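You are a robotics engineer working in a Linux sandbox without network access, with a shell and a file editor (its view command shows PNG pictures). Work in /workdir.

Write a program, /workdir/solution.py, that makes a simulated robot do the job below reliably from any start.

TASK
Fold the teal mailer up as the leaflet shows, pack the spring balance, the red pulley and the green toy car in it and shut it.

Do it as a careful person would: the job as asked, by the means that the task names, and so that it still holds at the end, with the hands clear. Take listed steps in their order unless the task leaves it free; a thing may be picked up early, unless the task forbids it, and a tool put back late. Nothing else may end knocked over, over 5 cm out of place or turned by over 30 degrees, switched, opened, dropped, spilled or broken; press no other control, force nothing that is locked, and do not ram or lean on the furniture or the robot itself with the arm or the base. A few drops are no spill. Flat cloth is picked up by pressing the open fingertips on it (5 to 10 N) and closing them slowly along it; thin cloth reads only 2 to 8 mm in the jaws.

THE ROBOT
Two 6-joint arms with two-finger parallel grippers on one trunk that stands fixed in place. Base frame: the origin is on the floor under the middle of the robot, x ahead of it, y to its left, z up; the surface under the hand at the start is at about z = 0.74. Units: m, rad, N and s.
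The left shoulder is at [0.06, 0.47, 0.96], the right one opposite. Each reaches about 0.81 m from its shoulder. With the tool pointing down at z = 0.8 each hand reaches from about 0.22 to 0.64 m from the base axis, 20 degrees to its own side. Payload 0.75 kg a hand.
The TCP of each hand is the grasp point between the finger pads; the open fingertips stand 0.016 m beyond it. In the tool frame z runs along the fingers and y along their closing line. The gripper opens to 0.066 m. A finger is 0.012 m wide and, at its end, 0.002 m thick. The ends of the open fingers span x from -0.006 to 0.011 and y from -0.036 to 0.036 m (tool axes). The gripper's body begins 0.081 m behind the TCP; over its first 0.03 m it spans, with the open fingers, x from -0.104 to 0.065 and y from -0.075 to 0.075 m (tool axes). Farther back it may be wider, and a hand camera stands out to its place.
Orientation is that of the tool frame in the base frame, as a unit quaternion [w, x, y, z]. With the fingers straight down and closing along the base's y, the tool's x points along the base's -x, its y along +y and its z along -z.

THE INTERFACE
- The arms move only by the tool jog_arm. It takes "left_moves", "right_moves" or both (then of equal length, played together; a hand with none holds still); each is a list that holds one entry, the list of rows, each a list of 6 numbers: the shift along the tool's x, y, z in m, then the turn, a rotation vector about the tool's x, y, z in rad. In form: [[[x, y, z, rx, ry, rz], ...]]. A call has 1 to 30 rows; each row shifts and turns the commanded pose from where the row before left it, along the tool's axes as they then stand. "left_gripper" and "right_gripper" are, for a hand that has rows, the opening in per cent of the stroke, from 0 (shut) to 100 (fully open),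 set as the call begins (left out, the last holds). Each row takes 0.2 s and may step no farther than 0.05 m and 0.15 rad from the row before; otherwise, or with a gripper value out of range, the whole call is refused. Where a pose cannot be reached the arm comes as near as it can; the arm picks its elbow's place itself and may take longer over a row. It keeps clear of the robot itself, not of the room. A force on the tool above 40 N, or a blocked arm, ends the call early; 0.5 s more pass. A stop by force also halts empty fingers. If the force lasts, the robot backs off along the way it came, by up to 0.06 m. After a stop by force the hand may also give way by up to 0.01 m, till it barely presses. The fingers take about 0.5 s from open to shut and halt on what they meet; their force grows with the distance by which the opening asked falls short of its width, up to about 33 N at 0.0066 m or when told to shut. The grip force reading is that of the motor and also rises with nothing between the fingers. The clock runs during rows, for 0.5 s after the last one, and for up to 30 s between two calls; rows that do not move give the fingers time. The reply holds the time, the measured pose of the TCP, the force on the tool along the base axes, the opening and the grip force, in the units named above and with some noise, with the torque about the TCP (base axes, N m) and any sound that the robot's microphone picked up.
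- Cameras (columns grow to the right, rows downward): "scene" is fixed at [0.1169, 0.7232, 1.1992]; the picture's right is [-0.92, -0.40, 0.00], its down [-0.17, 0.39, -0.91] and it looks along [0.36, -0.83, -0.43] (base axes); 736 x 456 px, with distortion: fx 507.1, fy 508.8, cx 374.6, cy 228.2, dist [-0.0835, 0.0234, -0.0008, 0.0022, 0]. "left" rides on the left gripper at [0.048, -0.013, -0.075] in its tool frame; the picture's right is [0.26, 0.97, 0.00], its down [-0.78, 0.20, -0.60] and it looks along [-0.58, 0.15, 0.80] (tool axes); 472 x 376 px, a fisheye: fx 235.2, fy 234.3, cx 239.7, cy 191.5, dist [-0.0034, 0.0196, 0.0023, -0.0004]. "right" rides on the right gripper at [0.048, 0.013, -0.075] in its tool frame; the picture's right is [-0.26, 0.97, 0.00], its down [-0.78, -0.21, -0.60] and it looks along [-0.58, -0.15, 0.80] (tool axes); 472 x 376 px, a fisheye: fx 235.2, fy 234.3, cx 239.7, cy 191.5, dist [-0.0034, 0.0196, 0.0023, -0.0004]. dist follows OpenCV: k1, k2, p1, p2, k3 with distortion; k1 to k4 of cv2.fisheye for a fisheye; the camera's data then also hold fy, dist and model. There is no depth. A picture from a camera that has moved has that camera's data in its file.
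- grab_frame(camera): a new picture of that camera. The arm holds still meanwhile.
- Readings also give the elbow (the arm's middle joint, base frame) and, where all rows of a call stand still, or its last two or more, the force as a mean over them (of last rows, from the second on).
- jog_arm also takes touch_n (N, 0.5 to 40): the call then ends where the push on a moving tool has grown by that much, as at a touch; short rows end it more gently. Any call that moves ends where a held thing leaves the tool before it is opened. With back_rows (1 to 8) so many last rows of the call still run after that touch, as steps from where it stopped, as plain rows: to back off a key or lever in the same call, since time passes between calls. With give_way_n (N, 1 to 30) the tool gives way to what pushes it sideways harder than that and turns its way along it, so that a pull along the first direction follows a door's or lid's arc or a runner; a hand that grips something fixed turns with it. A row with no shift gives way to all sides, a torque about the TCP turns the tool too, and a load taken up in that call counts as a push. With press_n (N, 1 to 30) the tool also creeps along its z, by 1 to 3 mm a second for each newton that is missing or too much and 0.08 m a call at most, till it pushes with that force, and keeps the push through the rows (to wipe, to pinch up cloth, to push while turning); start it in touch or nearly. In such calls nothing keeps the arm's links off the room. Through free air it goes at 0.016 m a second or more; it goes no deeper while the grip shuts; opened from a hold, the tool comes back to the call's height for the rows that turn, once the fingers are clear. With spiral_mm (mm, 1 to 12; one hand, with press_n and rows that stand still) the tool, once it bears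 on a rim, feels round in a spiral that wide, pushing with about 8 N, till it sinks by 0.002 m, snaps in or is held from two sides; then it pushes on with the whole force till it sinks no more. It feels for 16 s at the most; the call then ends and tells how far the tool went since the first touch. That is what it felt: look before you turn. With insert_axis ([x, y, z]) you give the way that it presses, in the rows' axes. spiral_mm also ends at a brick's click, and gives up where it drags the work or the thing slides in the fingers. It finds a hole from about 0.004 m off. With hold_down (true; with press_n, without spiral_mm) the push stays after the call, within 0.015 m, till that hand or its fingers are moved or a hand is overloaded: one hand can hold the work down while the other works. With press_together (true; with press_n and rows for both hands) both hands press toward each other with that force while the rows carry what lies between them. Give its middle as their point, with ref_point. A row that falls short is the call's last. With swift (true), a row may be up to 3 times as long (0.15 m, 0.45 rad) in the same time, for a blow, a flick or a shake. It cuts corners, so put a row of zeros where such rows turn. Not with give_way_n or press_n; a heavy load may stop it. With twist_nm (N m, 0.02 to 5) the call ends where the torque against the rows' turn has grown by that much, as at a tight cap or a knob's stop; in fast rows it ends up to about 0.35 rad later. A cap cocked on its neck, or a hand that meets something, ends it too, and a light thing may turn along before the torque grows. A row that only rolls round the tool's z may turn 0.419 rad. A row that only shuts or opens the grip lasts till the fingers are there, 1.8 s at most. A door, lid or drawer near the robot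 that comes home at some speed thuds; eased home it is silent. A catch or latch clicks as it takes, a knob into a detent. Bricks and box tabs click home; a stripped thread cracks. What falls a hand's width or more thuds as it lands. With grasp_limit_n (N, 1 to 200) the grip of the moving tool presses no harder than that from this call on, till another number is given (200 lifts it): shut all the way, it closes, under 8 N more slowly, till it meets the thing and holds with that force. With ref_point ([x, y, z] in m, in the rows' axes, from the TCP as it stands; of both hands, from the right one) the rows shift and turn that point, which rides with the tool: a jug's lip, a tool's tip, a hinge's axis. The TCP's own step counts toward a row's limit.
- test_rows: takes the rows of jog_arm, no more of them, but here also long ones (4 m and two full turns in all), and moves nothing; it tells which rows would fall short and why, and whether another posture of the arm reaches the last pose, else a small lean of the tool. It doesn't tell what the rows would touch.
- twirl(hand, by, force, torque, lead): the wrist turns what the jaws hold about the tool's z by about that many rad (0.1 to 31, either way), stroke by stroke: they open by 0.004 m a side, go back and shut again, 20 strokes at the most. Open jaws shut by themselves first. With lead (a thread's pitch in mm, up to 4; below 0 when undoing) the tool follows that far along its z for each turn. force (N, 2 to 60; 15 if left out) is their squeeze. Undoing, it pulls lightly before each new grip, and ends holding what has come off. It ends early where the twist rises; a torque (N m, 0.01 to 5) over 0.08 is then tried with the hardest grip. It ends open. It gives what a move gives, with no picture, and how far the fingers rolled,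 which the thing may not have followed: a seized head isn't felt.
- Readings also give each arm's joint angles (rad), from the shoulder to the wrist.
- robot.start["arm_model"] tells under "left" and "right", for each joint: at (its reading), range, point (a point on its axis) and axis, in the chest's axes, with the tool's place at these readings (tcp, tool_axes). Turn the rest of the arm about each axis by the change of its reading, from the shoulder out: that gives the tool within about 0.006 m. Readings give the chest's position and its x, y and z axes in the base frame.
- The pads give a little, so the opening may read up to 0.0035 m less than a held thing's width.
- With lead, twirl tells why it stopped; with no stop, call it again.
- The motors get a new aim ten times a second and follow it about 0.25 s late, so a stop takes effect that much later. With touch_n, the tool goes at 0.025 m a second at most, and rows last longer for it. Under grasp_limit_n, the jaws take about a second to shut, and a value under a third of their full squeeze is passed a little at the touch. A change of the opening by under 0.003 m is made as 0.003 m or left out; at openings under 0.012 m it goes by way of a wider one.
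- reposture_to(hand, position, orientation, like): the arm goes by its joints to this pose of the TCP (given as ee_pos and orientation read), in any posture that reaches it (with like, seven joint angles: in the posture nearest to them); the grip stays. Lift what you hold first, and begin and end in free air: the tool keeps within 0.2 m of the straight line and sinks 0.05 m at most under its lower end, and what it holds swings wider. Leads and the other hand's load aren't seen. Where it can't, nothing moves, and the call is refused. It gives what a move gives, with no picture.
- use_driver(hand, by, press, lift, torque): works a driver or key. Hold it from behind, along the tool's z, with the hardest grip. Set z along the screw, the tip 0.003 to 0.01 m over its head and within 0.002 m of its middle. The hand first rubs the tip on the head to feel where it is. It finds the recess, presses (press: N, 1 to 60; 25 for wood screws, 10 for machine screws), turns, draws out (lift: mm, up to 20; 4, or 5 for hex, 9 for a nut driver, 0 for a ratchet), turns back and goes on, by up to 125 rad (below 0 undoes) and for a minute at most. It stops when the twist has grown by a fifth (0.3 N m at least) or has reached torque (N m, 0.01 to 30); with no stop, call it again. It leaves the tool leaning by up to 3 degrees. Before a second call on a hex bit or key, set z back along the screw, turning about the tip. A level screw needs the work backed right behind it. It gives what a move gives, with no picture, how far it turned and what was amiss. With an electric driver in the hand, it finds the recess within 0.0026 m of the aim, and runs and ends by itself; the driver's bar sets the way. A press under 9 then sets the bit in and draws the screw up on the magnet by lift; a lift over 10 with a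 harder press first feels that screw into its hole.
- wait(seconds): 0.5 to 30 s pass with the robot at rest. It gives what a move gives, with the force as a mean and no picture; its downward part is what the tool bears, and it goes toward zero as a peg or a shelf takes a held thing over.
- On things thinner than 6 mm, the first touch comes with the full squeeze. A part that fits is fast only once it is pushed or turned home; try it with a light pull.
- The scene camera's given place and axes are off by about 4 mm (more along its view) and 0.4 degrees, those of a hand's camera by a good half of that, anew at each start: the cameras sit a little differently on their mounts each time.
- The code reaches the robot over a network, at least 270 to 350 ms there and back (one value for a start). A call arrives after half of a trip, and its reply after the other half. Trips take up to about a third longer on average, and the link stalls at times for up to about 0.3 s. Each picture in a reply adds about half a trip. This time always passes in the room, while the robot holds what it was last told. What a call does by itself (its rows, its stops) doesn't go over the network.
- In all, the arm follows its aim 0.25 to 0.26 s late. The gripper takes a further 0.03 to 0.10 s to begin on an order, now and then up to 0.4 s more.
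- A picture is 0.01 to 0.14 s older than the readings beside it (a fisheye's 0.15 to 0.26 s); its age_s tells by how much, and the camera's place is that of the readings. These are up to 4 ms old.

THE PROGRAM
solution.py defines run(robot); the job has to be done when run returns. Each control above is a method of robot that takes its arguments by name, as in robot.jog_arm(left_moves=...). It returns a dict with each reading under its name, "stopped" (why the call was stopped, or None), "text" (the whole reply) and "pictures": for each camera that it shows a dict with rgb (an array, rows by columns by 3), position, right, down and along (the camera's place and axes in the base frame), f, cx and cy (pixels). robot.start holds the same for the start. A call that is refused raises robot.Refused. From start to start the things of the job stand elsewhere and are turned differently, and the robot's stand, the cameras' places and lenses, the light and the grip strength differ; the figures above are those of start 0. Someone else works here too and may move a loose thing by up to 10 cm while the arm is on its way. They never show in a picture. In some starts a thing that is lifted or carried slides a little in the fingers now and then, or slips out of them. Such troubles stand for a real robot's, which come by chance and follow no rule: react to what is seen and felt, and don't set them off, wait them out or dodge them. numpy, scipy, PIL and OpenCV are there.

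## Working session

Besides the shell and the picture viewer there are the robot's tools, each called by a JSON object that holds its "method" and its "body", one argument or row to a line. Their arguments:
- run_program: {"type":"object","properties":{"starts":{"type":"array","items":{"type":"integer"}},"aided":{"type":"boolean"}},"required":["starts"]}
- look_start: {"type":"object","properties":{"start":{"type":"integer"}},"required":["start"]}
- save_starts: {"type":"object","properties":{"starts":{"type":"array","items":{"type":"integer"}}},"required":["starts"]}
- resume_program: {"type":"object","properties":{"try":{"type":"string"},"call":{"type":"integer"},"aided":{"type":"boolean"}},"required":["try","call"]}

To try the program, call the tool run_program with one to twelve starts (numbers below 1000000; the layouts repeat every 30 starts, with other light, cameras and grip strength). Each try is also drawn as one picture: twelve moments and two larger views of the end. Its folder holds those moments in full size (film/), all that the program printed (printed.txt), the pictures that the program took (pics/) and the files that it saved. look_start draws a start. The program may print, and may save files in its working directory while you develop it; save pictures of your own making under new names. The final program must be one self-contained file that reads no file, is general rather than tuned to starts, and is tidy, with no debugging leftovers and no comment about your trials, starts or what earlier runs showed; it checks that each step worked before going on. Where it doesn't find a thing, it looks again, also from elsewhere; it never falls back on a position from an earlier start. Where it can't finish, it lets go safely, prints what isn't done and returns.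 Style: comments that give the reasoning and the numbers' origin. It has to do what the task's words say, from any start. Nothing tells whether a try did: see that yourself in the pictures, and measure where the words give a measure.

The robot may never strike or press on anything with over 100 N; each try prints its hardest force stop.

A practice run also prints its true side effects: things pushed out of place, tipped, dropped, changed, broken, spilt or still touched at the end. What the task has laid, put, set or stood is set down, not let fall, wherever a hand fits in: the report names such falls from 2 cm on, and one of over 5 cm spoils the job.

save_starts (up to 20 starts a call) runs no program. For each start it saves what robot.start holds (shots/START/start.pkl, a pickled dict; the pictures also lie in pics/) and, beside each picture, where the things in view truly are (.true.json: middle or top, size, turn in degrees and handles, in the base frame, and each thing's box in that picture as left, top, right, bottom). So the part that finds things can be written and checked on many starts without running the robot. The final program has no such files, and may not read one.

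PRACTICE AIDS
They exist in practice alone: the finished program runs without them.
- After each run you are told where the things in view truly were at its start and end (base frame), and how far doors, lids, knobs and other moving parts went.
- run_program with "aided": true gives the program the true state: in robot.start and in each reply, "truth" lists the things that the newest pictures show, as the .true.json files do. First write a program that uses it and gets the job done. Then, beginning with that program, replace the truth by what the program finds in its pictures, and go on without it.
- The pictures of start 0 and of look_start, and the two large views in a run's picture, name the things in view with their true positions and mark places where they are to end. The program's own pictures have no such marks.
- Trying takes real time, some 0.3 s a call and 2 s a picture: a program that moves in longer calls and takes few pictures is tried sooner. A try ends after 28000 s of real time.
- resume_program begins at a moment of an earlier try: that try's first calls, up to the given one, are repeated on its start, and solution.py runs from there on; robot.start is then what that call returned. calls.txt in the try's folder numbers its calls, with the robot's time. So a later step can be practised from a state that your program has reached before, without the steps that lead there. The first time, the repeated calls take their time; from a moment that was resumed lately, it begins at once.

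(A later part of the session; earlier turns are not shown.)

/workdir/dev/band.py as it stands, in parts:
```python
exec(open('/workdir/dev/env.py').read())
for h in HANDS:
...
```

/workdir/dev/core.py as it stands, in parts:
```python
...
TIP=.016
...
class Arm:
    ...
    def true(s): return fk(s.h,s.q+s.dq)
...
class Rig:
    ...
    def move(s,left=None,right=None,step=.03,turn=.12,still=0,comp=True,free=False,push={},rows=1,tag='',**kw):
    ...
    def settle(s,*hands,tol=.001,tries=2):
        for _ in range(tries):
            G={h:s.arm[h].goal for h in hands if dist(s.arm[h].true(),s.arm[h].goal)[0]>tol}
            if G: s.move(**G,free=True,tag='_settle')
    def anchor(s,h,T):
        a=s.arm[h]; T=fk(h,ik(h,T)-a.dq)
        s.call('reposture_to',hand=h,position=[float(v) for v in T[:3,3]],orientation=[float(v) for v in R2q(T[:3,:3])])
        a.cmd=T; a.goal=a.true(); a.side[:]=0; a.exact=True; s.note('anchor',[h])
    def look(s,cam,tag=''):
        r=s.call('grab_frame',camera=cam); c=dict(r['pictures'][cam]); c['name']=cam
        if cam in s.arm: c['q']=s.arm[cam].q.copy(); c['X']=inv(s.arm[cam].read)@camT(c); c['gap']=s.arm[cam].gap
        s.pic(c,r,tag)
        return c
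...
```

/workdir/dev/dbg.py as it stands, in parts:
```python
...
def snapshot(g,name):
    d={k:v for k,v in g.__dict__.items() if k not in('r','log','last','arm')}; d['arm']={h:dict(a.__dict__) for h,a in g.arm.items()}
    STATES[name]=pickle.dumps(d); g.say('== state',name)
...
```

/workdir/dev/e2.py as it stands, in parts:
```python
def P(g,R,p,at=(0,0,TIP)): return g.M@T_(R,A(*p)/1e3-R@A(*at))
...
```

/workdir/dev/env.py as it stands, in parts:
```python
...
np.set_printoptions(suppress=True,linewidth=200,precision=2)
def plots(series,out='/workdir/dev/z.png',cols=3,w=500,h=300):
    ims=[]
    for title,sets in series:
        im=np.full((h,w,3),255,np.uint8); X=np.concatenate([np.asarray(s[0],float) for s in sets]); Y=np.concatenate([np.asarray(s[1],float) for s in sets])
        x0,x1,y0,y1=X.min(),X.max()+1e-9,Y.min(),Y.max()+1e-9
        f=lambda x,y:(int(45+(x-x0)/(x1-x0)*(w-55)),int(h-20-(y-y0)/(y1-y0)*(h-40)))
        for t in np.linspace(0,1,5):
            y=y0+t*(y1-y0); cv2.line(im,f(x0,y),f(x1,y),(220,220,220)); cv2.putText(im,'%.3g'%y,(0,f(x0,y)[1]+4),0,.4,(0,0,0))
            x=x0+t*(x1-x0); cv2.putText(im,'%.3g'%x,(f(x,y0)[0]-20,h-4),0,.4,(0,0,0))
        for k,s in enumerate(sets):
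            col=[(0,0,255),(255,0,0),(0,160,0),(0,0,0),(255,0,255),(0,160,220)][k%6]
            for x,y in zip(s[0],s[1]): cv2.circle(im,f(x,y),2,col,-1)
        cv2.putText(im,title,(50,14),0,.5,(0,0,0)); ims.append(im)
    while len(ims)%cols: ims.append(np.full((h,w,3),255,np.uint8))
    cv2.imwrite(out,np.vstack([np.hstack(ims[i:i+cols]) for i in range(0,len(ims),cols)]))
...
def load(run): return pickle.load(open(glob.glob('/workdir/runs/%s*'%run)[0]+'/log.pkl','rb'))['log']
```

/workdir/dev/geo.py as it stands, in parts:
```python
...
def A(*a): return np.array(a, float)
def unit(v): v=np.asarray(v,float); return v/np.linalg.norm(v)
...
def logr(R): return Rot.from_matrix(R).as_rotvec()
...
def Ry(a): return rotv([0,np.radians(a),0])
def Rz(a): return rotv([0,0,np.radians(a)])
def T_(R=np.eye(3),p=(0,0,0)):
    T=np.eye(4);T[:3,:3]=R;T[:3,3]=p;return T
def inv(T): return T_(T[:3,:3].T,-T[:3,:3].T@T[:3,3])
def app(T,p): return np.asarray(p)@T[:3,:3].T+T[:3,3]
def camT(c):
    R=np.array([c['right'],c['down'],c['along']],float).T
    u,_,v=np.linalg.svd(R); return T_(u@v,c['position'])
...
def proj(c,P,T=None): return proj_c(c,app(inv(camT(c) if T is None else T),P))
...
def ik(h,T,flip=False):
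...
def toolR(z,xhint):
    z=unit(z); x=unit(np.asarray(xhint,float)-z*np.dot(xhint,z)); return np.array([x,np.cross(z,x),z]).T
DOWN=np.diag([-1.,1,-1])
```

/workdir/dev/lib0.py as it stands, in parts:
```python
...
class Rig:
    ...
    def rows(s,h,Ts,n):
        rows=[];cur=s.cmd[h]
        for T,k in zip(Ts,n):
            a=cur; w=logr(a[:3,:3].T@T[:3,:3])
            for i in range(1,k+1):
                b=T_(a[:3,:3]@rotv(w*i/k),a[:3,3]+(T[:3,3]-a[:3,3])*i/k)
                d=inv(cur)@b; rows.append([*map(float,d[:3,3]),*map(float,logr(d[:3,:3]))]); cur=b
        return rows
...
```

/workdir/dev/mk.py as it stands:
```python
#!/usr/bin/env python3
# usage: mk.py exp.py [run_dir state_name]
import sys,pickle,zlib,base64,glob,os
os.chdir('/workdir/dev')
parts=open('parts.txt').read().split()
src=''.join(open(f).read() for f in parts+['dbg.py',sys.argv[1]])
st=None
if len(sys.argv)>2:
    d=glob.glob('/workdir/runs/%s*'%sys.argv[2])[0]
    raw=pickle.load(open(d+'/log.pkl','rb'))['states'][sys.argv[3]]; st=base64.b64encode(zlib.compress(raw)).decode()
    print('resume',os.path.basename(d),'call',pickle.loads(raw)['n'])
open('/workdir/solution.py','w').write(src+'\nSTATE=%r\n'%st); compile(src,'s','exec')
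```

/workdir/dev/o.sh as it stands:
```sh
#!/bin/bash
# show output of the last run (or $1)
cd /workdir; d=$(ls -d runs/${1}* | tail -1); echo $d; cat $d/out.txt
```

View /workdir/start0/pics/000_scene.png

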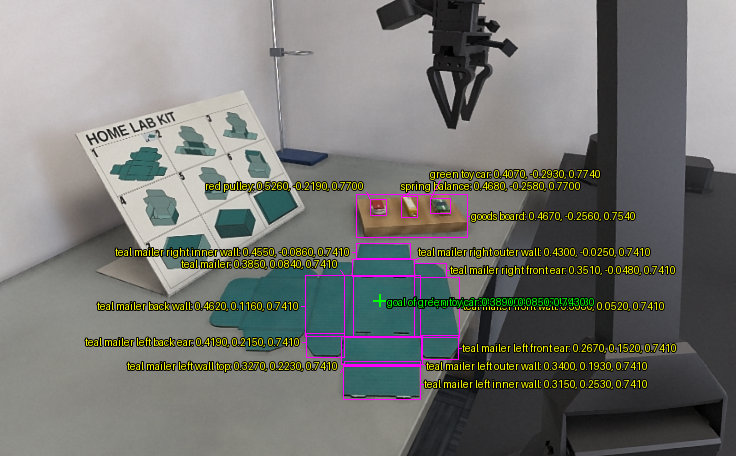

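```bash
cd /workdir; ls runs/011_start23 runs/011_start23/* | head -60; ls shots/0 shots/0/pics; python3 -c "
import json
d=json.load(open('shots/0/pics/'+[f for f in __import__('os').listdir('shots/0/pics') if 'scene' in f and 'true' in f][0]))
for t in (d if isinstance(d,list) else d.get('things',d)): print(json.dumps(t)[:420])
"
```

```text
runs/011_start23/calls.txt
runs/011_start23/film.png
runs/011_start23/log.pkl
runs/011_start23/out.txt
runs/011_start23/printed.txt
runs/011_start23/solution.py

runs/011_start23:
calls.txt
film
film.png
log.pkl
out.txt
pics
printed.txt
solution.py

runs/011_start23/film:
00_64s.png
01_77s.png
02_86s.png
03_107s.png
04_117s.png
05_123s.png
06_128s.png
07_136s.png
08_145s.png
09_155s.png
10_185s.png
11_186s.png

runs/011_start23/pics:
068_left.json
068_left.png
071_scene.json
071_scene.png
074_scene.json
074_scene.png
081_scene.json
081_scene.png
083_scene.json
083_scene.png
085_scene.json
085_scene.png
087_scene.json
087_scene.png
089_scene.json
089_scene.png
091_scene.json
091_scene.png
093_scene.json
093_scene.png
095_scene.json
095_scene.png
097_scene.json
097_scene.png
099_scene.json
099_scene.png
101_scene.json
101_scene.png
shots/0:
pics
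start.pkl

shots/0/pics:
000_left.json
000_left.png
000_left.true.json
000_right.json
000_right.png
000_right.true.json
000_scene.json
000_scene.png
000_scene.true.json
{"name": "teal mailer", "centre": [0.385, 0.084, 0.741], "size": [0.176, 0.108, 0.003], "yaw": -67.0, "tilt": 0, "foot_top_z": [0.74, 0.743], "box": [344, 275, 420, 337]}
{"name": "spring balance", "centre": [0.468, -0.258, 0.77], "size": [0.119, 0.02, 0.017], "yaw": -58.0, "tilt": 0, "foot_top_z": [0.762, 0.779], "box": [401, 196, 417, 217]}
{"name": "teal mailer inside", "top": [0.389, 0.085, 0.743], "size": [0.132, 0.081], "yaw": -67.0}
{"name": "red pulley", "centre": [0.526, -0.219, 0.77], "size": [0.051, 0.034, 0.017], "yaw": -58.0, "tilt": 0, "foot_top_z": [0.762, 0.779], "box": [370, 199, 386, 215]}
{"name": "green toy car", "centre": [0.407, -0.293, 0.774], "size": [0.076, 0.03, 0.016], "yaw": -58.0, "tilt": 0, "foot_top_z": [0.765, 0.782], "box": [430, 198, 450, 213]}
{"name": "teal mailer front wall", "centre": [0.308, 0.052, 0.741], "moves": "turns", "axis": [-0.38, 0.92, 0.0], "pivot": [0.335, 0.063, 0.741], "now": 0.0, "shut_open": [90.0, 0.0], "box": [414, 277, 459, 337]}
{"name": "teal mailer left front ear", "centre": [0.267, 0.152, 0.741], "handles": [[0.264, 0.171, 0.741]], "moves": "turns", "axis": [0.92, 0.38, 0.0], "pivot": [0.274, 0.13, 0.741], "now": -0.0, "shut_open": [90.0, 0.0], "box": [421, 335, 458, 359]}
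{"name": "goods board", "centre": [0.467, -0.256, 0.754], "size": [0.16, 0.22, 0.029], "yaw": -58.0, "tilt": 0, "foot_top_z": [0.74, 0.769], "box": [356, 194, 467, 237]}
{"name": "teal mailer left outer wall", "centre": [0.34, 0.193, 0.741], "moves": "turns", "axis": [0.92, 0.38, 0.0], "pivot": [0.351, 0.165, 0.741], "now": -0.0, "shut_open": [90.0, 0.0], "box": [341, 336, 422, 364]}
{"name": "teal mailer left wall top", "centre": [0.327, 0.223, 0.741], "moves": "turns", "axis": [0.92, 0.38, 0.0], "pivot": [0.328, 0.22, 0.741], "now": 0.0, "shut_open": [90.0, 0.0], "box": [344, 361, 420, 366]}
{"name": "teal mailer right front ear", "centre": [0.351, -0.048, 0.741], "handles": [[0.361, -0.064, 0.741]], "moves": "turns", "axis": [-0.92, -0.38, 0.0], "pivot": [0.34, -0.027, 0.741], "now": -0.0, "shut_open": [90.0, 0.0], "box": [414, 263, 446, 277]}
{"name": "teal mailer left inner wall", "centre": [0.315, 0.253, 0.741], "handles": [[0.306, 0.272, 0.741]], "moves": "turns", "axis": [0.92, 0.38, 0.0], "pivot": [0.326, 0.226, 0.741], "now": 0.0, "shut_open": [90.0, 0.0], "box": [343, 365, 420, 399]}
{"name": "teal mailer back wall", "centre": [0.462, 0.116, 0.741], "moves": "turns", "axis": [0.38, -0.92, 0.0], "pivot": [0.435, 0.104, 0.741], "now": -0.0, "shut_open": [90.0, 0.0], "box": [305, 275, 353, 336]}
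{"name": "teal mailer right outer wall", "centre": [0.43, -0.025, 0.741], "moves": "turns", "axis": [-0.92, -0.38, 0.0], "pivot": [0.419, 0.002, 0.741], "now": -0.0, "shut_open": [90.0, 0.0], "box": [352, 259, 414, 276]}
{"name": "teal mailer left back ear", "centre": [0.419, 0.215, 0.741], "handles": [[0.408, 0.231, 0.741]], "moves": "turns", "axis": [0.92, 0.38, 0.0], "pivot": [0.43, 0.194, 0.741], "now": 0.0, "shut_open": [90.0, 0.0], "box": [306, 333, 344, 357]}
{"name": "teal mailer right inner wall", "centre": [0.455, -0.086, 0.741], "handles": [[0.463, -0.105, 0.741]], "moves": "turns", "axis": [-0.92, -0.38, 0.0], "pivot": [0.444, -0.059, 0.741], "now": 0.0, "shut_open": [90.0, 0.0], "box": [356, 243, 410, 258]}
```

```bash
cd /workdir; python3 - <<'E'
import cv2,numpy as np
a=cv2.imread('shots/0/pics/000_scene.png')[85:300,70:320]
a=cv2.resize(a,None,fx=3.5,fy=3.5,interpolation=cv2.INTER_CUBIC)
cv2.imwrite('dev/z.png',a)
E
ls runs/00*/film.png; cat runs/011_start23/printed.txt | head -30
```

```text
runs/003_start0/film.png
runs/004_start0/film.png
runs/005_start23/film.png
runs/005_start4/film.png
runs/006_start4/film.png
runs/007_start23/film.png
runs/008_start23/film.png
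runs/009_start23/film.png
```

View /workdir/runs/011_start23/film.png

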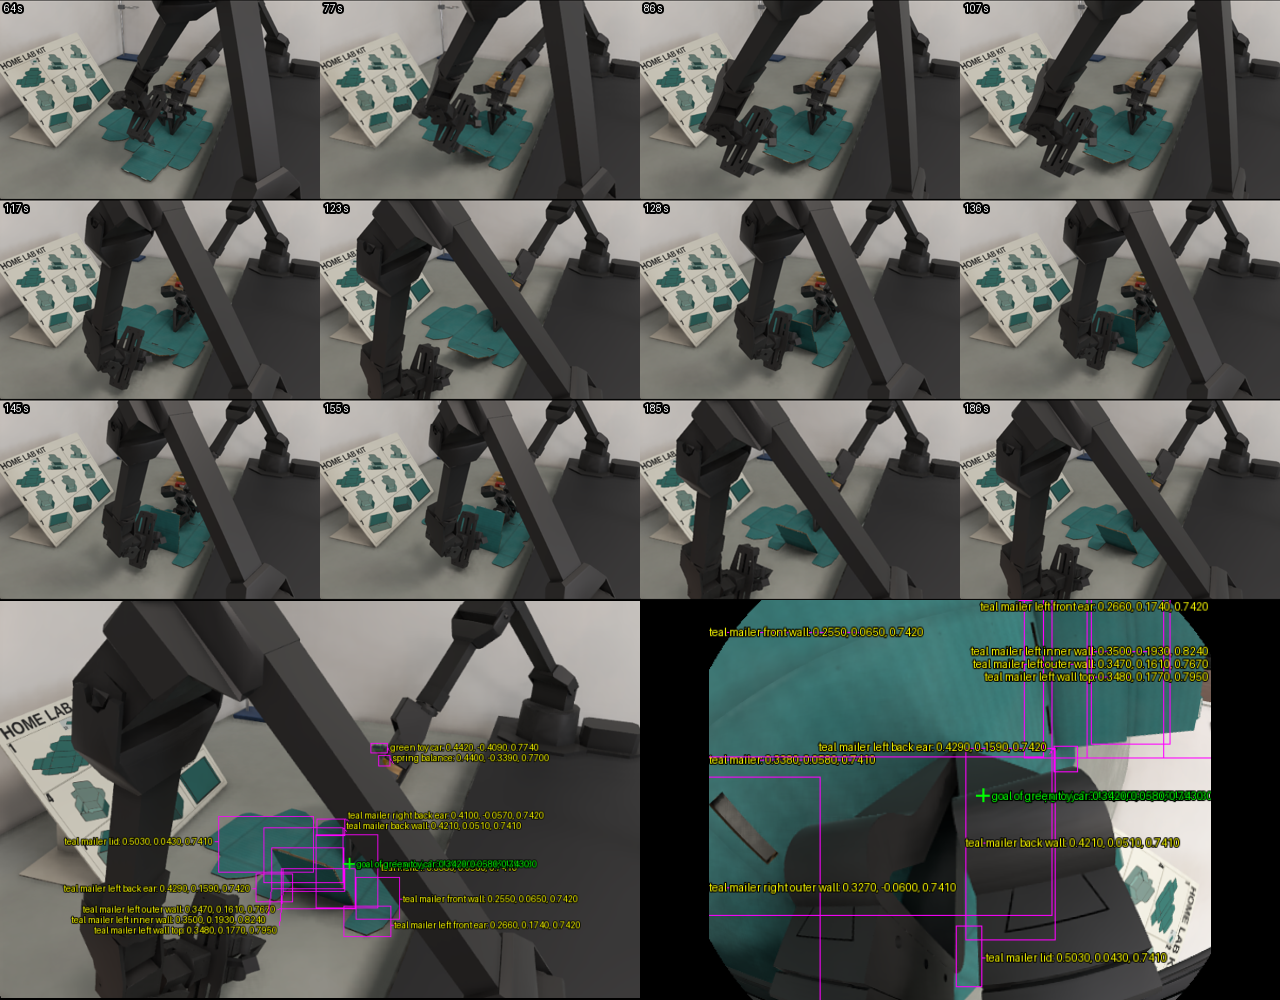

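```bash
cd /workdir; cat > dev/e1.py <<'E'
def main(g):
    c=g.r.start['pictures']['scene']; C=camT(c); p=A(.40,.42,.93); d=unit(p+A(0,0,.06)-C[:3,3])
    z=unit(A(0,0,-1)+d*d[2]); y=np.cross(z,d)
    g.anchor('left',T_(toolR(z,-d),p)); g.look('scene','a')
    g.move(left=T_(toolR(z,-d),p),left_gripper=0,still=4); g.look('scene','b')
    for s in(1,-1):
        T=T_(toolR(z,y*s),p)
        if ik('left',T) is not None and abs(ik('left',T)[5])<3: g.move(left=T); g.look('scene','c')
E
dev/mk.py e1.py
```

```text
(no output)
```

{"method": "run_program", "body": {
  "starts": [0],
  "aided": true
}}

```text
start 0: the program ran to its end; ended at 16 s after 8 calls; force stops 0; side effects: none; picture: runs/012_start0/film.png
truly, at the start (base frame, m): teal mailer middle [0.385, 0.084, 0.741], turned -67.0 degrees; spring balance middle [0.468, -0.258, 0.77], turned -58.0 degrees; teal mailer inside top [0.389, 0.085, 0.743], turned -67.0 degrees; red pulley middle [0.526, -0.219, 0.77], turned -58.0 degrees; green toy car middle [0.407, -0.293, 0.774], turned -58.0 degrees; teal mailer front wall middle [0.308, 0.052, 0.741], turned to 0.0 degrees (shut 90.0, open 0.0); teal mailer left front ear middle [0.267, 0.152, 0.741], turned to -0.0 degrees (shut 90.0, open 0.0); goods board middle [0.467, -0.256, 0.754], turned -58.0 degrees; teal mailer left outer wall middle [0.34, 0.193, 0.741], turned to -0.0 degrees (shut 90.0, open 0.0); teal mailer left wall top middle [0.327, 0.223, 0.741], turned to 0.0 degrees (shut 90.0, open 0.0); teal mailer right front ear middle [0.351, -0.048, 0.741], turned to -0.0 degrees (shut 90.0, open 0.0); teal mailer left inner wall middle [0.315, 0.253, 0.741], turned to 0.0 degrees (shut 90.0, open 0.0); teal mailer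 back wall middle [0.462, 0.116, 0.741], turned to -0.0 degrees (shut 90.0, open 0.0); teal mailer right outer wall middle [0.43, -0.025, 0.741], turned to -0.0 degrees (shut 90.0, open 0.0); teal mailer left back ear middle [0.419, 0.215, 0.741], turned to 0.0 degrees (shut 90.0, open 0.0); teal mailer right inner wall middle [0.455, -0.086, 0.741], turned to 0.0 degrees (shut 90.0, open 0.0)
truly, at the end (base frame, m): teal mailer middle [0.385, 0.084, 0.741], turned -67.0 degrees; spring balance middle [0.468, -0.258, 0.77], turned -58.0 degrees; teal mailer inside top [0.389, 0.085, 0.743], turned -67.0 degrees; red pulley middle [0.526, -0.219, 0.77], turned -58.0 degrees; green toy car middle [0.407, -0.293, 0.774], turned -58.0 degrees; teal mailer left inner wall middle [0.315, 0.253, 0.741], turned to 0.0 degrees (shut 90.0, open 0.0); teal mailer left back ear middle [0.419, 0.215, 0.741], turned to 0.0 degrees (shut 90.0, open 0.0); teal mailer left lid wing middle [0.5, 0.238, 0.741], turned to 0.0 degrees (shut 90.0, open 0.0); teal mailer left wall top middle [0.327, 0.223, 0.741], turned to 0.0 degrees (shut 90.0, open 0.0); teal mailer left outer wall middle [0.34, 0.193, 0.741], turned to -0.0 degrees (shut 90.0, open 0.0); goods board middle [0.467, -0.256, 0.754], turned -58.0 degrees; teal mailer left front ear middle [0.267, 0.152, 0.741], turned to -0.0 degrees (shut 90.0, open 0.0); teal mailer lid middle [0.538, 0.147, 0.741], turned to -0.0 degrees (shut 90.0, open 0.0); teal mailer back wall middle [0.462, 0.116, 0.741], turned to -0.0 degrees (shut 90.0, open 0.0); teal mailer tuck flap middle [0.61, 0.177, 0.741], turned to -0.0 degrees (shut 90.0, open 0.0); teal mailer right inner wall middle [0.455, -0.086, 0.741], turned to 0.0 degrees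 (shut 90.0, open 0.0)
truly, parts that move: teal mailer front wall turns from 90 (shut) to 0 (open) degrees: 0 at the start, 0 to 0 on the way, 0 at the end; teal mailer left front ear turns from 90 (shut) to 0 (open) degrees: -0 at the start, -0 to -0 on the way, -0 at the end; teal mailer left outer wall turns from 90 (shut) to 0 (open) degrees: -0 at the start, -0 to -0 on the way, -0 at the end; teal mailer left wall top turns from 90 (shut) to 0 (open) degrees: 0 at the start, 0 to 0 on the way, 0 at the end; teal mailer right front ear turns from 90 (shut) to 0 (open) degrees: -0 at the start, -0 to -0 on the way, -0 at the end; teal mailer left inner wall turns from 90 (shut) to 0 (open) degrees: 0 at the start, 0 to 0 on the way, 0 at the end; teal mailer back wall turns from 90 (shut) to 0 (open) degrees: -0 at the start, -0 to -0 on the way, -0 at the end; teal mailer right outer wall turns from 90 (shut) to 0 (open) degrees: -0 at the start, -0 to -0 on the way, -0 at the end
```

```bash
cd /workdir; cat > dev/a.py <<'E'
exec(open('/workdir/dev/env.py').read())
L=load('012'); ims=[]; T=None
for e in L:
    if 'arms' in e: T=e['arms']['left']['true']
    if 'pic' in e:
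        c=e['pic']; d=inv(T)[:3,:3]@(T[:3,3]-camT(c)[:3,3]); ax=1 if abs(d[0])>abs(d[1]) else 0
        s=np.arange(-120,120,.6); t=np.arange(-190,40,.6); S,Tt=np.meshgrid(s,t); P=np.zeros(S.shape+(3,)); P[...,ax]=S/1e3; P[...,2]=Tt/1e3
        p=proj(c,app(T,P.reshape(-1,3))).reshape(S.shape+(2,)).astype(np.float32)
        im=cv2.remap(c['rgb'][...,::-1].copy(),p[...,0],p[...,1],cv2.INTER_CUBIC); im=(255*(im/255.)**.55).astype(np.uint8)
        for v in range(-120,121,20):
            k=int((v+120)/.6); im[::4,max(0,min(k,im.shape[1]-1))]=(0,0,255); cv2.putText(im,str(v),(k-10,10),0,.3,(0,0,0))
        for v in range(-180,40,20):
            k=int((v+190)/.6); im[k,::4]=(0,0,255); cv2.putText(im,str(v),(0,k),0,.3,(0,0,0))
        ims.append(im)
print(len(ims))
while len(ims)<4: ims.append(ims[0]*0)
cv2.imwrite('/workdir/dev/z.png',cv2.resize(np.vstack([np.hstack(ims[:2]),np.hstack(ims[2:4])]),None,fx=1.4,fy=1.4,interpolation=cv2.INTER_CUBIC))
E
python3 dev/a.py
```

```text
4
```

View /workdir/dev/z.png

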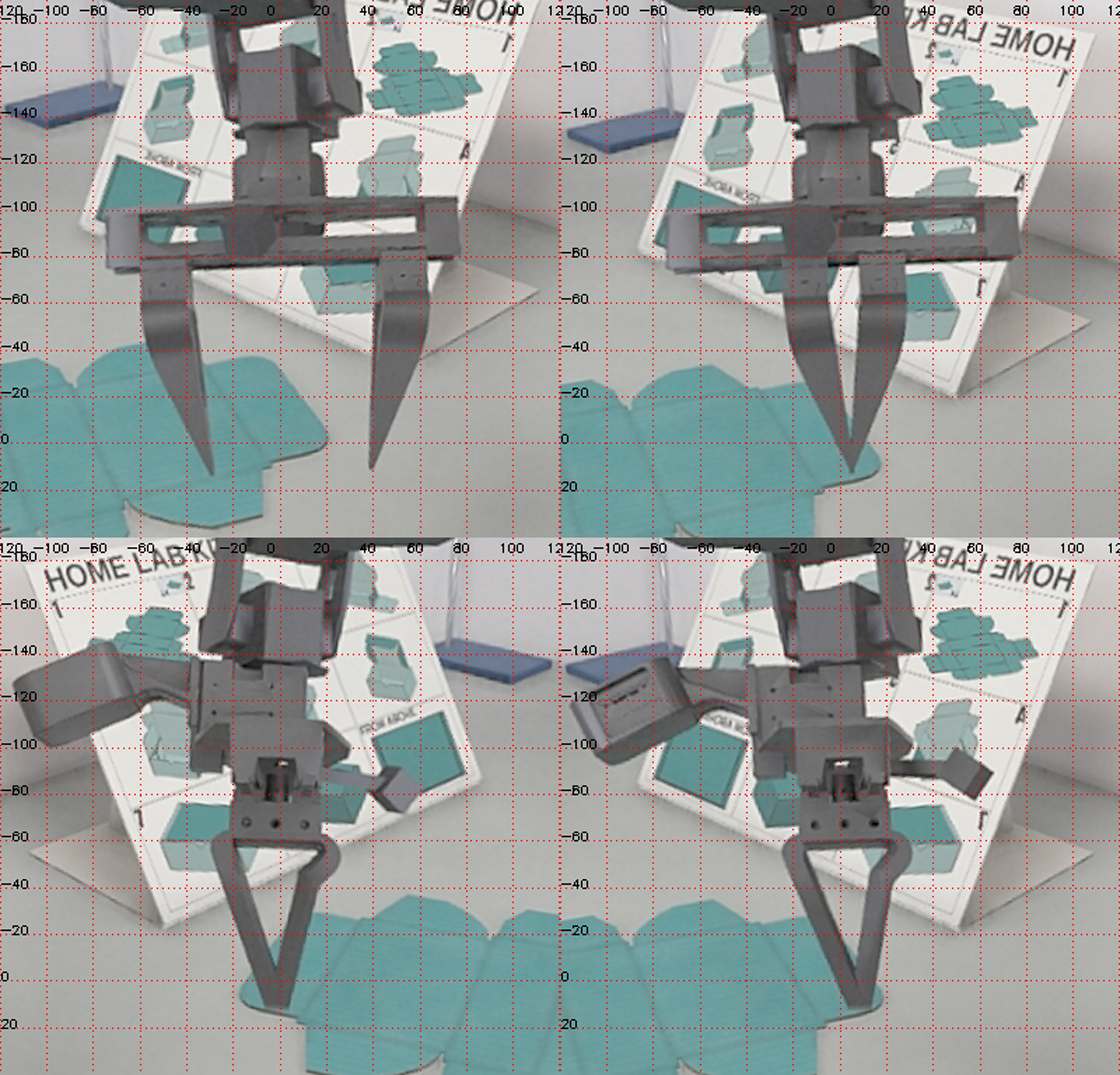

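```bash
cd /workdir
cat > dev/a.py <<'E'
exec(open('/workdir/dev/env.py').read())
for s in range(30):
    d=pickle.load(open('/workdir/shots/%d/start.pkl'%s,'rb')); T={}
    for c in('scene','left','right'):
        for t in json.load(open('/workdir/shots/%d/pics/000_%s.true.json'%(s,c))): T[t['name']]=t
    b=T['goods board']; m=T['teal mailer']
    R=Rz(b['yaw'])[:2,:2]; e=np.array([[sx*b['size'][0]/2,sy*b['size'][1]/2] for sx,sy in((1,1),(1,-1),(-1,-1),(-1,1))]); P=e@R.T+b['centre'][:2]
    pts=np.vstack([P[i]+(P[(i+1)%4]-P[i])*np.linspace(0,1,50)[:,None] for i in range(4)])
    out=[]
    for xc in(.33,.36):
        k=abs(pts[:,0]-xc)<.06; out.append(pts[k,1].max()+.215 if k.any() else -9)
    print(s,'M',m['centre'][:2],m['yaw']+90,'board',b['centre'][:2],b['yaw'],'top corner',P[P[:,1].argmax()].round(2),'touch y',np.round(out,2),'cam',np.round(d['pictures']['scene']['position'],2))
E
python3 dev/a.py
```

```text
Traceback (most recent call last):
  File "/workdir/dev/a.py", line 5, in <module>
    for t in json.load(open('/workdir/shots/%d/pics/000_%s.true.json'%(s,c))): T[t['name']]=t
                                                                                 ~^^^^^^^^
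TypeError: string indices must be integers, not 'str'
```

```bash
cd /workdir; head -c 300 shots/0/pics/000_left.true.json; echo; sed -i "s/for t in json.load(open('\/workdir\/shots\/%d\/pics\/000_%s.true.json'%(s,c))): T/for t in json.load(open('\/workdir\/shots\/%d\/pics\/000_%s.true.json'%(s,c)))['things']: T/" dev/a.py; python3 dev/a.py
```

```text
{"time_s": 0.0, "things": [{"name": "teal mailer", "centre": [0.385, 0.084, 0.741], "size": [0.176, 0.108, 0.003], "yaw": -67.0, "tilt": 0, "foot_top_z": [0.74, 0.743], "box": [157, 85, 269, 155]}, {"name": "spring balance", "centre": [0.468, -0.258, 0.77], "size": [0.119, 0.02, 0.017], "yaw": -58.0
0 M [0.385, 0.084] 23.0 board [0.467, -0.256] -58.0 top corner [ 0.52 -0.13] touch y [0.   0.02] cam [0.12 0.72 1.2 ]
1 M [0.346, 0.104] -14.0 board [0.532, -0.315] -89.0 top corner [ 0.64 -0.23] touch y [-9 -9] cam [0.28 0.76 1.25]
2 M [0.366, 0.119] 27.0 board [0.464, -0.249] -119.0 top corner [ 0.41 -0.13] touch y [0.06 0.09] cam [0.12 0.78 1.14]Traceback (most recent call last):
  File "/workdir/dev/a.py", line 6, in <module>
    b=T['goods board']; m=T['teal mailer']
      ~^^^^^^^^^^^^^^^
KeyError: 'goods board'
```

```bash
cd /workdir; python3 - <<'E'
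s=open('dev/a.py').read()
s=s.replace("b=T['goods board'];","b=T.get('goods board') or (dict(T['spring balance'],size=[.16,.22]) if 'spring balance' in T else None)\n    if b is None: print(s,'none'); continue\n   ")
s=s.replace("P[P[:,1].argmax()].round(2)","P[P[:,1].argmax()].round(2).tolist()").replace(",'cam',np.round(d['pictures']['scene']['position'],2)","")
open('dev/a.py','w').write(s)
E
python3 dev/a.py
```

```text
0 M [0.385, 0.084] 23.0 board [0.467, -0.256] -58.0 top corner [0.52, -0.13] touch y [0.   0.02]
1 M [0.346, 0.104] -14.0 board [0.532, -0.315] -89.0 top corner [0.64, -0.23] touch y [-9 -9]
2 M [0.366, 0.119] 27.0 board [0.464, -0.249] -119.0 top corner [0.41, -0.13] touch y [0.06 0.09]
3 M [0.3, 0.051] -2.0 board [0.388, -0.348] -134.0 top corner [0.36, -0.21] touch y [0. 0.]
4 M [0.355, 0.019] 2.0 board [0.48, -0.301] -132.0 top corner [0.45, -0.17] touch y [-0.02  0.01]
5 M [0.409, 0.173] 12.0 board [0.548, -0.241] 135.0 top corner [0.57, -0.11] touch y [-9.   -0.04]
6 M [0.35, 0.167] 13.0 board [0.492, -0.224] 20.0 top corner [0.53, -0.09] touch y [0.07 0.08]
7 M [0.337, 0.187] 17.0 board [0.421, -0.319] 125.0 top corner [0.47, -0.19] touch y [-0.03 -0.01]
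8 M [0.35, 0.091] 23.0 board [0.454, -0.232] -58.0 top corner [0.5, -0.11] touch y [0.04 0.05]
9 M [0.358, 0.17] -17.0 board [0.379, -0.27] -32.0 top corner [0.37, -0.13] touch y [0.08 0.08]
10 M [0.313, 0.082] 5.0 board [0.443, -0.359] -109.0 top corner [0.37, -0.25] touch y [-0.03 -0.03]
11 M [0.351, 0.073] -21.0 board [0.522, -0.248] -91.0 top corner [0.41, -0.17] touch y [-9.    0.05]
12 M [0.31, 0.051] -14.0 board [0.402, -0.331] -115.0 top corner [0.34, -0.21] touch y [0. 0.]
13 M [0.275, 0.096] -34.0 board [0.4, -0.288] 127.0 top corner [0.44, -0.16] touch y [0.02 0.04]
14 M [0.307, 0.131] -5.0 board [0.461, -0.215] -24.0 top corner [0.43, -0.08] touch y [0.03 0.1 ]
15 M [0.367, 0.167] 10.0 board [0.381, -0.239] 33.0 top corner [0.39, -0.1] touch y [0.11 0.11]
16 M [0.276, 0.056] 17.0 board [0.416, -0.29] 172.0 top corner [0.35, -0.17] touch y [0.05 0.05]
17 M [0.307, 0.064] -18.0 board [0.427, -0.241] -105.0 top corner [0.34, -0.14] touch y [0.08 0.08]
18 M [0.361, 0.218] -15.0 board [0.388, -0.14] -35.0 top corner [0.39, -0.0] touch y [0.21 0.21]
19 M [0.303, 0.12] -2.0 board [0.375, -0.282] -102.0 top corner [0.28, -0.18] touch y [0.03 0.03]
20 M [0.38, 0.157] 7.0 board [0.417, -0.226] 91.0 top corner [0.53, -0.14] touch y [0.07 0.07]
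21 M [0.308, 0.051] -23.0 board [0.365, -0.279] -10.0 top corner [0.31, -0.16] touch y [0.06 0.06]
22 M [0.327, 0.147] 15.0 board [0.498, -0.235] -35.0 top corner [0.5, -0.1] touch y [-0.03  0.01]
23 M [0.343, 0.072] -5.0 board [0.437, -0.339] 4.0 top corner [0.51, -0.22] touch y [-0.02 -0.02]
24 M [0.354, 0.082] -2.0 board [0.49, -0.215] -65.0 top corner [0.56, -0.1] touch y [0.04 0.05]
25 M [0.357, 0.169] 12.0 board [0.409, -0.287] 55.0 top corner [0.36, -0.16] touch y [0.06 0.06]
26 M [0.367, 0.124] 7.0 board [0.486, -0.277] -83.0 top corner [0.59, -0.18] touch y [0.01 0.01]
27 M [0.321, 0.103] 20.0 board [0.481, -0.264] -22.0 top corner [0.45, -0.13] touch y [-0.06  0.01]
28 M [0.313, 0.167] 14.0 board [0.468, -0.253] 32.0 top corner [0.48, -0.12] touch y [0.04 0.06]
29 M [0.312, 0.103] -9.0 board [0.399, -0.226] -41.0 top corner [0.41, -0.09] touch y [0.1  0.12]
```

```bash
cd /workdir; cat > dev/ex.py <<'E'
def P(g,R,p,at=(0,0,TIP)): return g.M@T_(R,A(*p)/1e3-R@A(*at))
def aim(az,el,x):
    """tool coming from azimuth az (0=+u, 90=+v) at elevation el"""
    return toolR(-(Rz(az)@Ry(-el)@A(1,0,0)),x)
def probe(g,h,Ts):
    cur=g.arm[h].cmd; rows=[]
    for b in Ts: d=inv(cur)@b; cur=b; rows.append([float(v) for v in(*d[:3,3],*logr(d[:3,:3]))])
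    r=g.r.test_rows(**{h+'_moves':[rows]}); g.n+=1
    return r['text']
def hold(g,h,R,p,F=15,grip=100):
    g.arm[h].at=A(0,0,TIP)
    g.move(**{h:[P(g,R,(p[0],p[1],70)),P(g,R,(p[0],p[1],14))],h+'_gripper':grip},tag='_h',free=True); g.settle(h)
    g.move(**{h:P(g,R,(p[0],p[1],3.5))},step=.004,tag='_h')
    g.move(**{h:g.arm[h].goal},push={h:(0,0,-F)},rows=3,still=1,tag='hold')
def unhold(g,h,up=60):
    T=g.arm[h].goal.copy(); g.move(**{h:T},push={h:(0,0,0)},rows=2,tag='_u'); T=T.copy(); T[2,3]+=up/1e3; g.move(**{h:T},tag='_u')
E
echo "geo.py model.py core.py ex.py" > dev/parts.txt
cat > dev/e1.py <<'E'
def main(g):
    for y in(.05,.2):
      for z in(.76,.86):
        t=probe(g,'left',[T_(DOWN@Rz(180) if 0 else DOWN,(x,y,z)) for x in np.arange(.33,.08,-.01)]); g.say(y,z,t[:420])
    g.say(g.M)
E
dev/mk.py e1.py 007 cal
```

```text
resume 007_start23 call 23
```

{"method": "resume_program", "body": {
  "try": "runs/007_start23",
  "call": 23,
  "aided": true
}}

```text
start 23: the program ran to its end; ended at 42 s after 4 calls; force stops 0; side effects: none; picture: runs/013_start23/film.png
truly, at the start (base frame, m): teal mailer middle [0.343, 0.072, 0.741], turned -95.0 degrees; spring balance middle [0.44, -0.339, 0.77], turned 4.0 degrees; teal mailer inside top [0.347, 0.071, 0.743], turned -95.0 degrees; red pulley middle [0.433, -0.269, 0.77], turned 4.0 degrees; green toy car middle [0.442, -0.409, 0.774], turned 4.0 degrees; green car rear left wheel middle [0.419, -0.4, 0.768], turned to 0.0 degrees (shut 0.0, open 360.0); goods board middle [0.437, -0.339, 0.754], turned 4.0 degrees; green car front left wheel middle [0.465, -0.397, 0.768], turned to 0.0 degrees (shut 0.0, open 360.0); teal mailer back wall middle [0.426, 0.064, 0.741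], turned to -0.0 degrees (shut 90.0, open 0.0); teal mailer right outer wall middle [0.332, -0.046, 0.741], turned to -0.0 degrees (shut 90.0, open 0.0); teal mailer right back ear middle [0.415, -0.044, 0.741], turned to 0.0 degrees (shut 90.0, open 0.0); teal mailer front wall middle [0.26, 0.079, 0.741], turned to 0.0 degrees (shut 90.0, open 0.0); teal mailer right wall top middle [0.329, -0.079, 0.741], turned to 0.0 degrees (shut 90.0, open 0.0); teal mailer right front ear middle [0.251, -0.029, 0.741], turned to -0.0 degrees (shut 90.0, open 0.0); teal mailer right inner wall middle [0.326, -0.111, 0.741], turned to 0.0 degrees (shut 90.0, open 0.0); teal mailer lid middle [0.508, 0.056, 0.741], turned to -0.0 degrees (shut 90.0, open 0.0)
truly, at the end (base frame, m): teal mailer middle [0.343, 0.072, 0.741], turned -95.0 degrees; spring balance middle [0.44, -0.339, 0.77], turned 4.0 degrees; teal mailer inside top [0.347, 0.071, 0.743], turned -95.0 degrees; red pulley middle [0.433, -0.269, 0.77], turned 4.0 degrees; green toy car middle [0.442, -0.409, 0.774], turned 4.0 degrees; teal mailer left inner wall middle [0.36, 0.254, 0.741], turned to 0.0 degrees (shut 90.0, open 0.0); teal mailer right inner wall middle [0.326, -0.111, 0.741], turned to 0.0 degrees (shut 90.0, open 0.0); teal mailer left wall top middle [0.357, 0.222, 0.741], turned to 0.0 degrees (shut 90.0, open 0.0); teal mailer right wall top middle [0.329, -0.079, 0.741], turned to 0.0 degrees (shut 90.0, open 0.0); teal mailer left outer wall middle [0.354, 0.189, 0.741], turned to -0.0 degrees (shut 90.0, open 0.0); goods board middle [0.437, -0.339, 0.754], turned 4.0 degrees; teal mailer right outer wall middle [0.332, -0.046, 0.741], turned to -0.0 degrees (shut 90.0, open 0.0); teal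 mailer right back ear middle [0.415, -0.044, 0.741], turned to 0.0 degrees (shut 90.0, open 0.0); teal mailer left front ear middle [0.271, 0.187, 0.741], turned to -0.0 degrees (shut 90.0, open 0.0); teal mailer left back ear middle [0.435, 0.172, 0.741], turned to 0.0 degrees (shut 90.0, open 0.0); green car rear left wheel middle [0.419, -0.4, 0.768], turned to 0.0 degrees (shut 0.0, open 360.0)
truly, parts that move: green car rear left wheel turns from 0 (shut) to 360 (open) degrees: 0 at the start, 0 to 0 on the way, 0 at the end; green car front left wheel turns from 0 (shut) to 360 (open) degrees: 0 at the start, 0 to 0 on the way, 0 at the end; teal mailer back wall turns from 90 (shut) to 0 (open) degrees: -0 at the start, -0 to -0 on the way, -0 at the end; teal mailer right outer wall turns from 90 (shut) to 0 (open) degrees: -0 at the start, -0 to -0 on the way, -0 at the end; teal mailer right back ear turns from 90 (shut) to 0 (open) degrees: 0 at the start, 0 to 0 on the way, 0 at the end; teal mailer front wall turns from 90 (shut) to 0 (open) degrees: 0 at the start, 0 to 0 on the way, 0 at the end; teal mailer right wall top turns from 90 (shut) to 0 (open) degrees: 0 at the start, 0 to 0 on the way, 0 at the end; teal mailer right front ear turns from 90 (shut) to 0 (open) degrees: -0 at the start, -0 to -0 on the way, -0 at the end
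```

```bash
cd /workdir; dev/o.sh
```

```text
runs/013_start23
24 0.05 0.76 left hand would fall short: row 11, 12, 13, 14, 15, 16, 17, 18, 19, 20, 21, 22, 23, 24, 25 (row 11: the arm would meet the robot's body; short by 0.007 m and 0.0 rad; no clear posture reaches the last pose from here)
25 0.05 0.86 every row is in reach
26 0.2 0.76 left hand would fall short: row 11, 12, 13, 14, 15, 16, 17, 18, 19, 20, 21, 22, 23, 24, 25 (row 11: the arm would meet the robot's body; short by 0.008 m and 0.0 rad; no clear posture reaches the last pose from here)
27 0.2 0.86 every row is in reach
27 [[ 1.   0.1  0.   0.3]
 [-0.1  1.  -0.   0.1]
 [-0.   0.   1.   0.7]
 [ 0.   0.   0.   1. ]]
```

```bash
cd /workdir; cat > dev/e1.py <<'E'
import re
def first(t):
    m=re.search(r'\(row (\d+): ([^;]*); short by ([\d.]+)',t); return (int(m[1]),m[2][-22:],m[3]) if m else None
def main(g):
    for y in(-.1,.05,.2,.3):
        zs=np.arange(.92,.775,-.005); f=first(probe(g,'left',[T_(DOWN,(.12,y,z)) for z in zs])); g.say('top',y,f and(round(zs[f[0]-1],3),f))
        for z in(.756,.79,.82):
            xs=np.arange(.28,.135,-.005); f=first(probe(g,'left',[T_(DOWN,(x,y,z)) for x in xs])); g.say(' edge',y,z,f and(round(xs[f[0]-1],3),f))
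    for el in(80,70,60,45):
        xs=np.arange(.40,.11,-.01); R=aim(180,el,(0,-1,0))
        f=first(probe(g,'left',[T_(R,A(x,.1,.742)-R@A(0,-.033,TIP)*(1 if R[2,1]>0 else 0)-R@A(0,.033,TIP)*(1 if R[2,1]<0 else 0)) for x in xs])); g.say('front',el,f and(round(xs[f[0]-1],3),f))
E
dev/mk.py e1.py 007 cal
```

```text
resume 007_start23 call 23
```

{"method": "resume_program", "body": {
  "try": "runs/007_start23",
  "call": 23,
  "aided": true
}}

```text
start 23: the program ran to its end; ended at 48 s after 20 calls; force stops 0; side effects: none; picture: runs/014_start23/film.png
truly, at the start (base frame, m): teal mailer middle [0.343, 0.072, 0.741], turned -95.0 degrees; spring balance middle [0.44, -0.339, 0.77], turned 4.0 degrees; teal mailer inside top [0.347, 0.071, 0.743], turned -95.0 degrees; red pulley middle [0.433, -0.269, 0.77], turned 4.0 degrees; green toy car middle [0.442, -0.409, 0.774], turned 4.0 degrees; green car rear left wheel middle [0.419, -0.4, 0.768], turned to 0.0 degrees (shut 0.0, open 360.0); goods board middle [0.437, -0.339, 0.754], turned 4.0 degrees; green car front left wheel middle [0.465, -0.397, 0.768], turned to 0.0 degrees (shut 0.0, open 360.0); teal mailer back wall middle [0.426, 0.064, 0.741], turned to -0.0 degrees (shut 90.0, open 0.0); teal mailer right outer wall middle [0.332, -0.046, 0.741], turned to -0.0 degrees (shut 90.0, open 0.0); teal mailer right back ear middle [0.415, -0.044, 0.741], turned to 0.0 degrees (shut 90.0, open 0.0); teal mailer front wall middle [0.26, 0.079, 0.741], turned to 0.0 degrees (shut 90.0, open 0.0); teal mailer right wall top middle [0.329, -0.079, 0.741], turned to 0.0 degrees (shut 90.0, open 0.0); teal mailer right front ear middle [0.251, -0.029, 0.741], turned to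 -0.0 degrees (shut 90.0, open 0.0); teal mailer right inner wall middle [0.326, -0.111, 0.741], turned to 0.0 degrees (shut 90.0, open 0.0); teal mailer lid middle [0.508, 0.056, 0.741], turned to -0.0 degrees (shut 90.0, open 0.0)
truly, at the end (base frame, m): teal mailer middle [0.343, 0.072, 0.741], turned -95.0 degrees; spring balance middle [0.44, -0.339, 0.77], turned 4.0 degrees; teal mailer inside top [0.347, 0.071, 0.743], turned -95.0 degrees; red pulley middle [0.433, -0.269, 0.77], turned 4.0 degrees; green toy car middle [0.442, -0.409, 0.774], turned 4.0 degrees; teal mailer left inner wall middle [0.36, 0.254, 0.741], turned to 0.0 degrees (shut 90.0, open 0.0); teal mailer right inner wall middle [0.326, -0.111, 0.741], turned to 0.0 degrees (shut 90.0, open 0.0); teal mailer left wall top middle [0.357, 0.222, 0.741], turned to 0.0 degrees (shut 90.0, open 0.0); teal mailer right wall top middle [0.329, -0.079, 0.741], turned to 0.0 degrees (shut 90.0, open 0.0); teal mailer left outer wall middle [0.354, 0.189, 0.741], turned to -0.0 degrees (shut 90.0, open 0.0); goods board middle [0.437, -0.339, 0.754], turned 4.0 degrees; teal mailer right outer wall middle [0.332, -0.046, 0.741], turned to -0.0 degrees (shut 90.0, open 0.0); teal mailer right back ear middle [0.415, -0.044, 0.741], turned to 0.0 degrees (shut 90.0, open 0.0); teal mailer left front ear middle [0.271, 0.187, 0.741], turned to -0.0 degrees (shut 90.0, open 0.0); teal mailer left back ear middle [0.435, 0.172, 0.741], turned to 0.0 degrees (shut 90.0, open 0.0); green car rear left wheel middle [0.419, -0.4, 0.768], turned to 0.0 degrees (shut 0.0, open 360.0)
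truly, parts that move: green car rear left wheel turns from 0 (shut) to 360 (open) degrees: 0 at the start, 0 to 0 on the way, 0 at the end; green car front left wheel turns from 0 (shut) to 360 (open) degrees: 0 at the start, 0 to 0 on the way, 0 at the end; teal mailer back wall turns from 90 (shut) to 0 (open) degrees: -0 at the start, -0 to -0 on the way, -0 at the end; teal mailer right outer wall turns from 90 (shut) to 0 (open) degrees: -0 at the start, -0 to -0 on the way, -0 at the end; teal mailer right back ear turns from 90 (shut) to 0 (open) degrees: 0 at the start, 0 to 0 on the way, 0 at the end; teal mailer front wall turns from 90 (shut) to 0 (open) degrees: 0 at the start, 0 to 0 on the way, 0 at the end; teal mailer right wall top turns from 90 (shut) to 0 (open) degrees: 0 at the start, 0 to 0 on the way, 0 at the end; teal mailer right front ear turns from 90 (shut) to 0 (open) degrees: -0 at the start, -0 to -0 on the way, -0 at the end
```

```bash
cd /workdir; dev/o.sh
```

```text
runs/014_start23
24 top -0.1 (np.float64(0.845), (16, " meet the robot's body", '0.007'))
25  edge -0.1 0.756 (np.float64(0.28), (1, '(1 is at the shoulder)', '0.012'))
26  edge -0.1 0.79 (np.float64(0.28), (1, '(1 is at the shoulder)', '0.008'))
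27  edge -0.1 0.82 (np.float64(0.28), (1, '(1 is at the shoulder)', '0.008'))
28 top 0.05 (np.float64(0.845), (16, " meet the robot's body", '0.008'))
29  edge 0.05 0.756 (np.float64(0.235), (10, " meet the robot's body", '0.005'))
30  edge 0.05 0.79 (np.float64(0.2), (17, " meet the robot's body", '0.004'))
31  edge 0.05 0.82 (np.float64(0.185), (20, " meet the robot's body", '0.007'))
32 top 0.2 (np.float64(0.85), (15, " meet the robot's body", '0.003'))
33  edge 0.2 0.756 (np.float64(0.235), (10, " meet the robot's body", '0.005'))
34  edge 0.2 0.79 (np.float64(0.2), (17, " meet the robot's body", '0.004'))
35  edge 0.2 0.82 (np.float64(0.185), (20, " meet the robot's body", '0.007'))
36 top 0.3 (np.float64(0.845), (16, " meet the robot's body", '0.008'))
37  edge 0.3 0.756 (np.float64(0.235), (10, " meet the robot's body", '0.005'))
38  edge 0.3 0.79 (np.float64(0.2), (17, " meet the robot's body", '0.004'))
39  edge 0.3 0.82 (np.float64(0.185), (20, " meet the robot's body", '0.008'))
40 front 80 (np.float64(0.23), (18, " meet the robot's body", '0.006'))
41 front 70 (np.float64(0.28), (13, '(1 is at the shoulder)', '0.012'))
42 front 60 (np.float64(0.4), (1, '(1 is at the shoulder)', '0.007'))
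43 front 45 (np.float64(0.4), (1, '(1 is at the shoulder)', '0.101'))
```

```bash
cd /workdir
cat >> dev/ex.py <<'E'
def padR(n,z):
    """closing line along n, fingers as near z as possible, fisheye toward the robot"""
    n=unit(n); z=unit(A(*z)-n*np.dot(z,n)); R=np.array([np.cross(n,z),n,z]).T
    return R if R[0,0]<0 else R*[-1,-1,1]
def lift_edge(g,h,u,v0,r,top,tilt=30,F=5,gap=6):
    s=1 if h=='left' else -1; a=g.arm[h]
    R=padR((0,np.cos(np.radians(tilt)),-s*np.sin(np.radians(tilt))),(0,0,-1)); at=A(.0025,.033*s,TIP); a.at=at
    W=lambda F:g.M[:3,:3]@A(*F)
    pt=lambda rr,th,dz=0:P(g,R,(u,s*(v0+rr*np.cos(np.radians(th))),1+dz+rr*np.sin(np.radians(th))),at)
    g.move(**{h:[pt(r+gap,0,50),pt(r+gap,0,10)],h+'_gripper':100},tag='_l',free=True); g.settle(h)
    g.move(**{h:pt(r+gap,0,-1)},step=.003,push={h:W((0,0,-3))},tag='touch')
    g.move(**{h:pt(r,0,-1)},rows=3,push={h:W((0,-s*F,-3))},tag='side')
    g.move(**{h:pt(r,0,0)},rows=4,push={h:W((0,-s*F,0))},tag='unload')
    g.move(**{h:pt(r,0,3)},rows=3,tag='up3')
    g.move(**{h:[pt(r,t) for t in np.arange(6,top+.1,3)]},tag='arc')
    return R,at,pt
E
cat > dev/e2.py <<'E'
VERB=True
def main(g):
    hold(g,'right',aim(-90,55,(0,-1,0)),(0,0)); g.look('right','held'); snapshot(g,'held')
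    R,at,pt=lift_edge(g,'left',78,85,49,36); g.look('left','arc'); g.look('right','arc'); snapshot(g,'arc')
E
dev/mk.py e2.py 007 cal
```

```text
resume 007_start23 call 23
```

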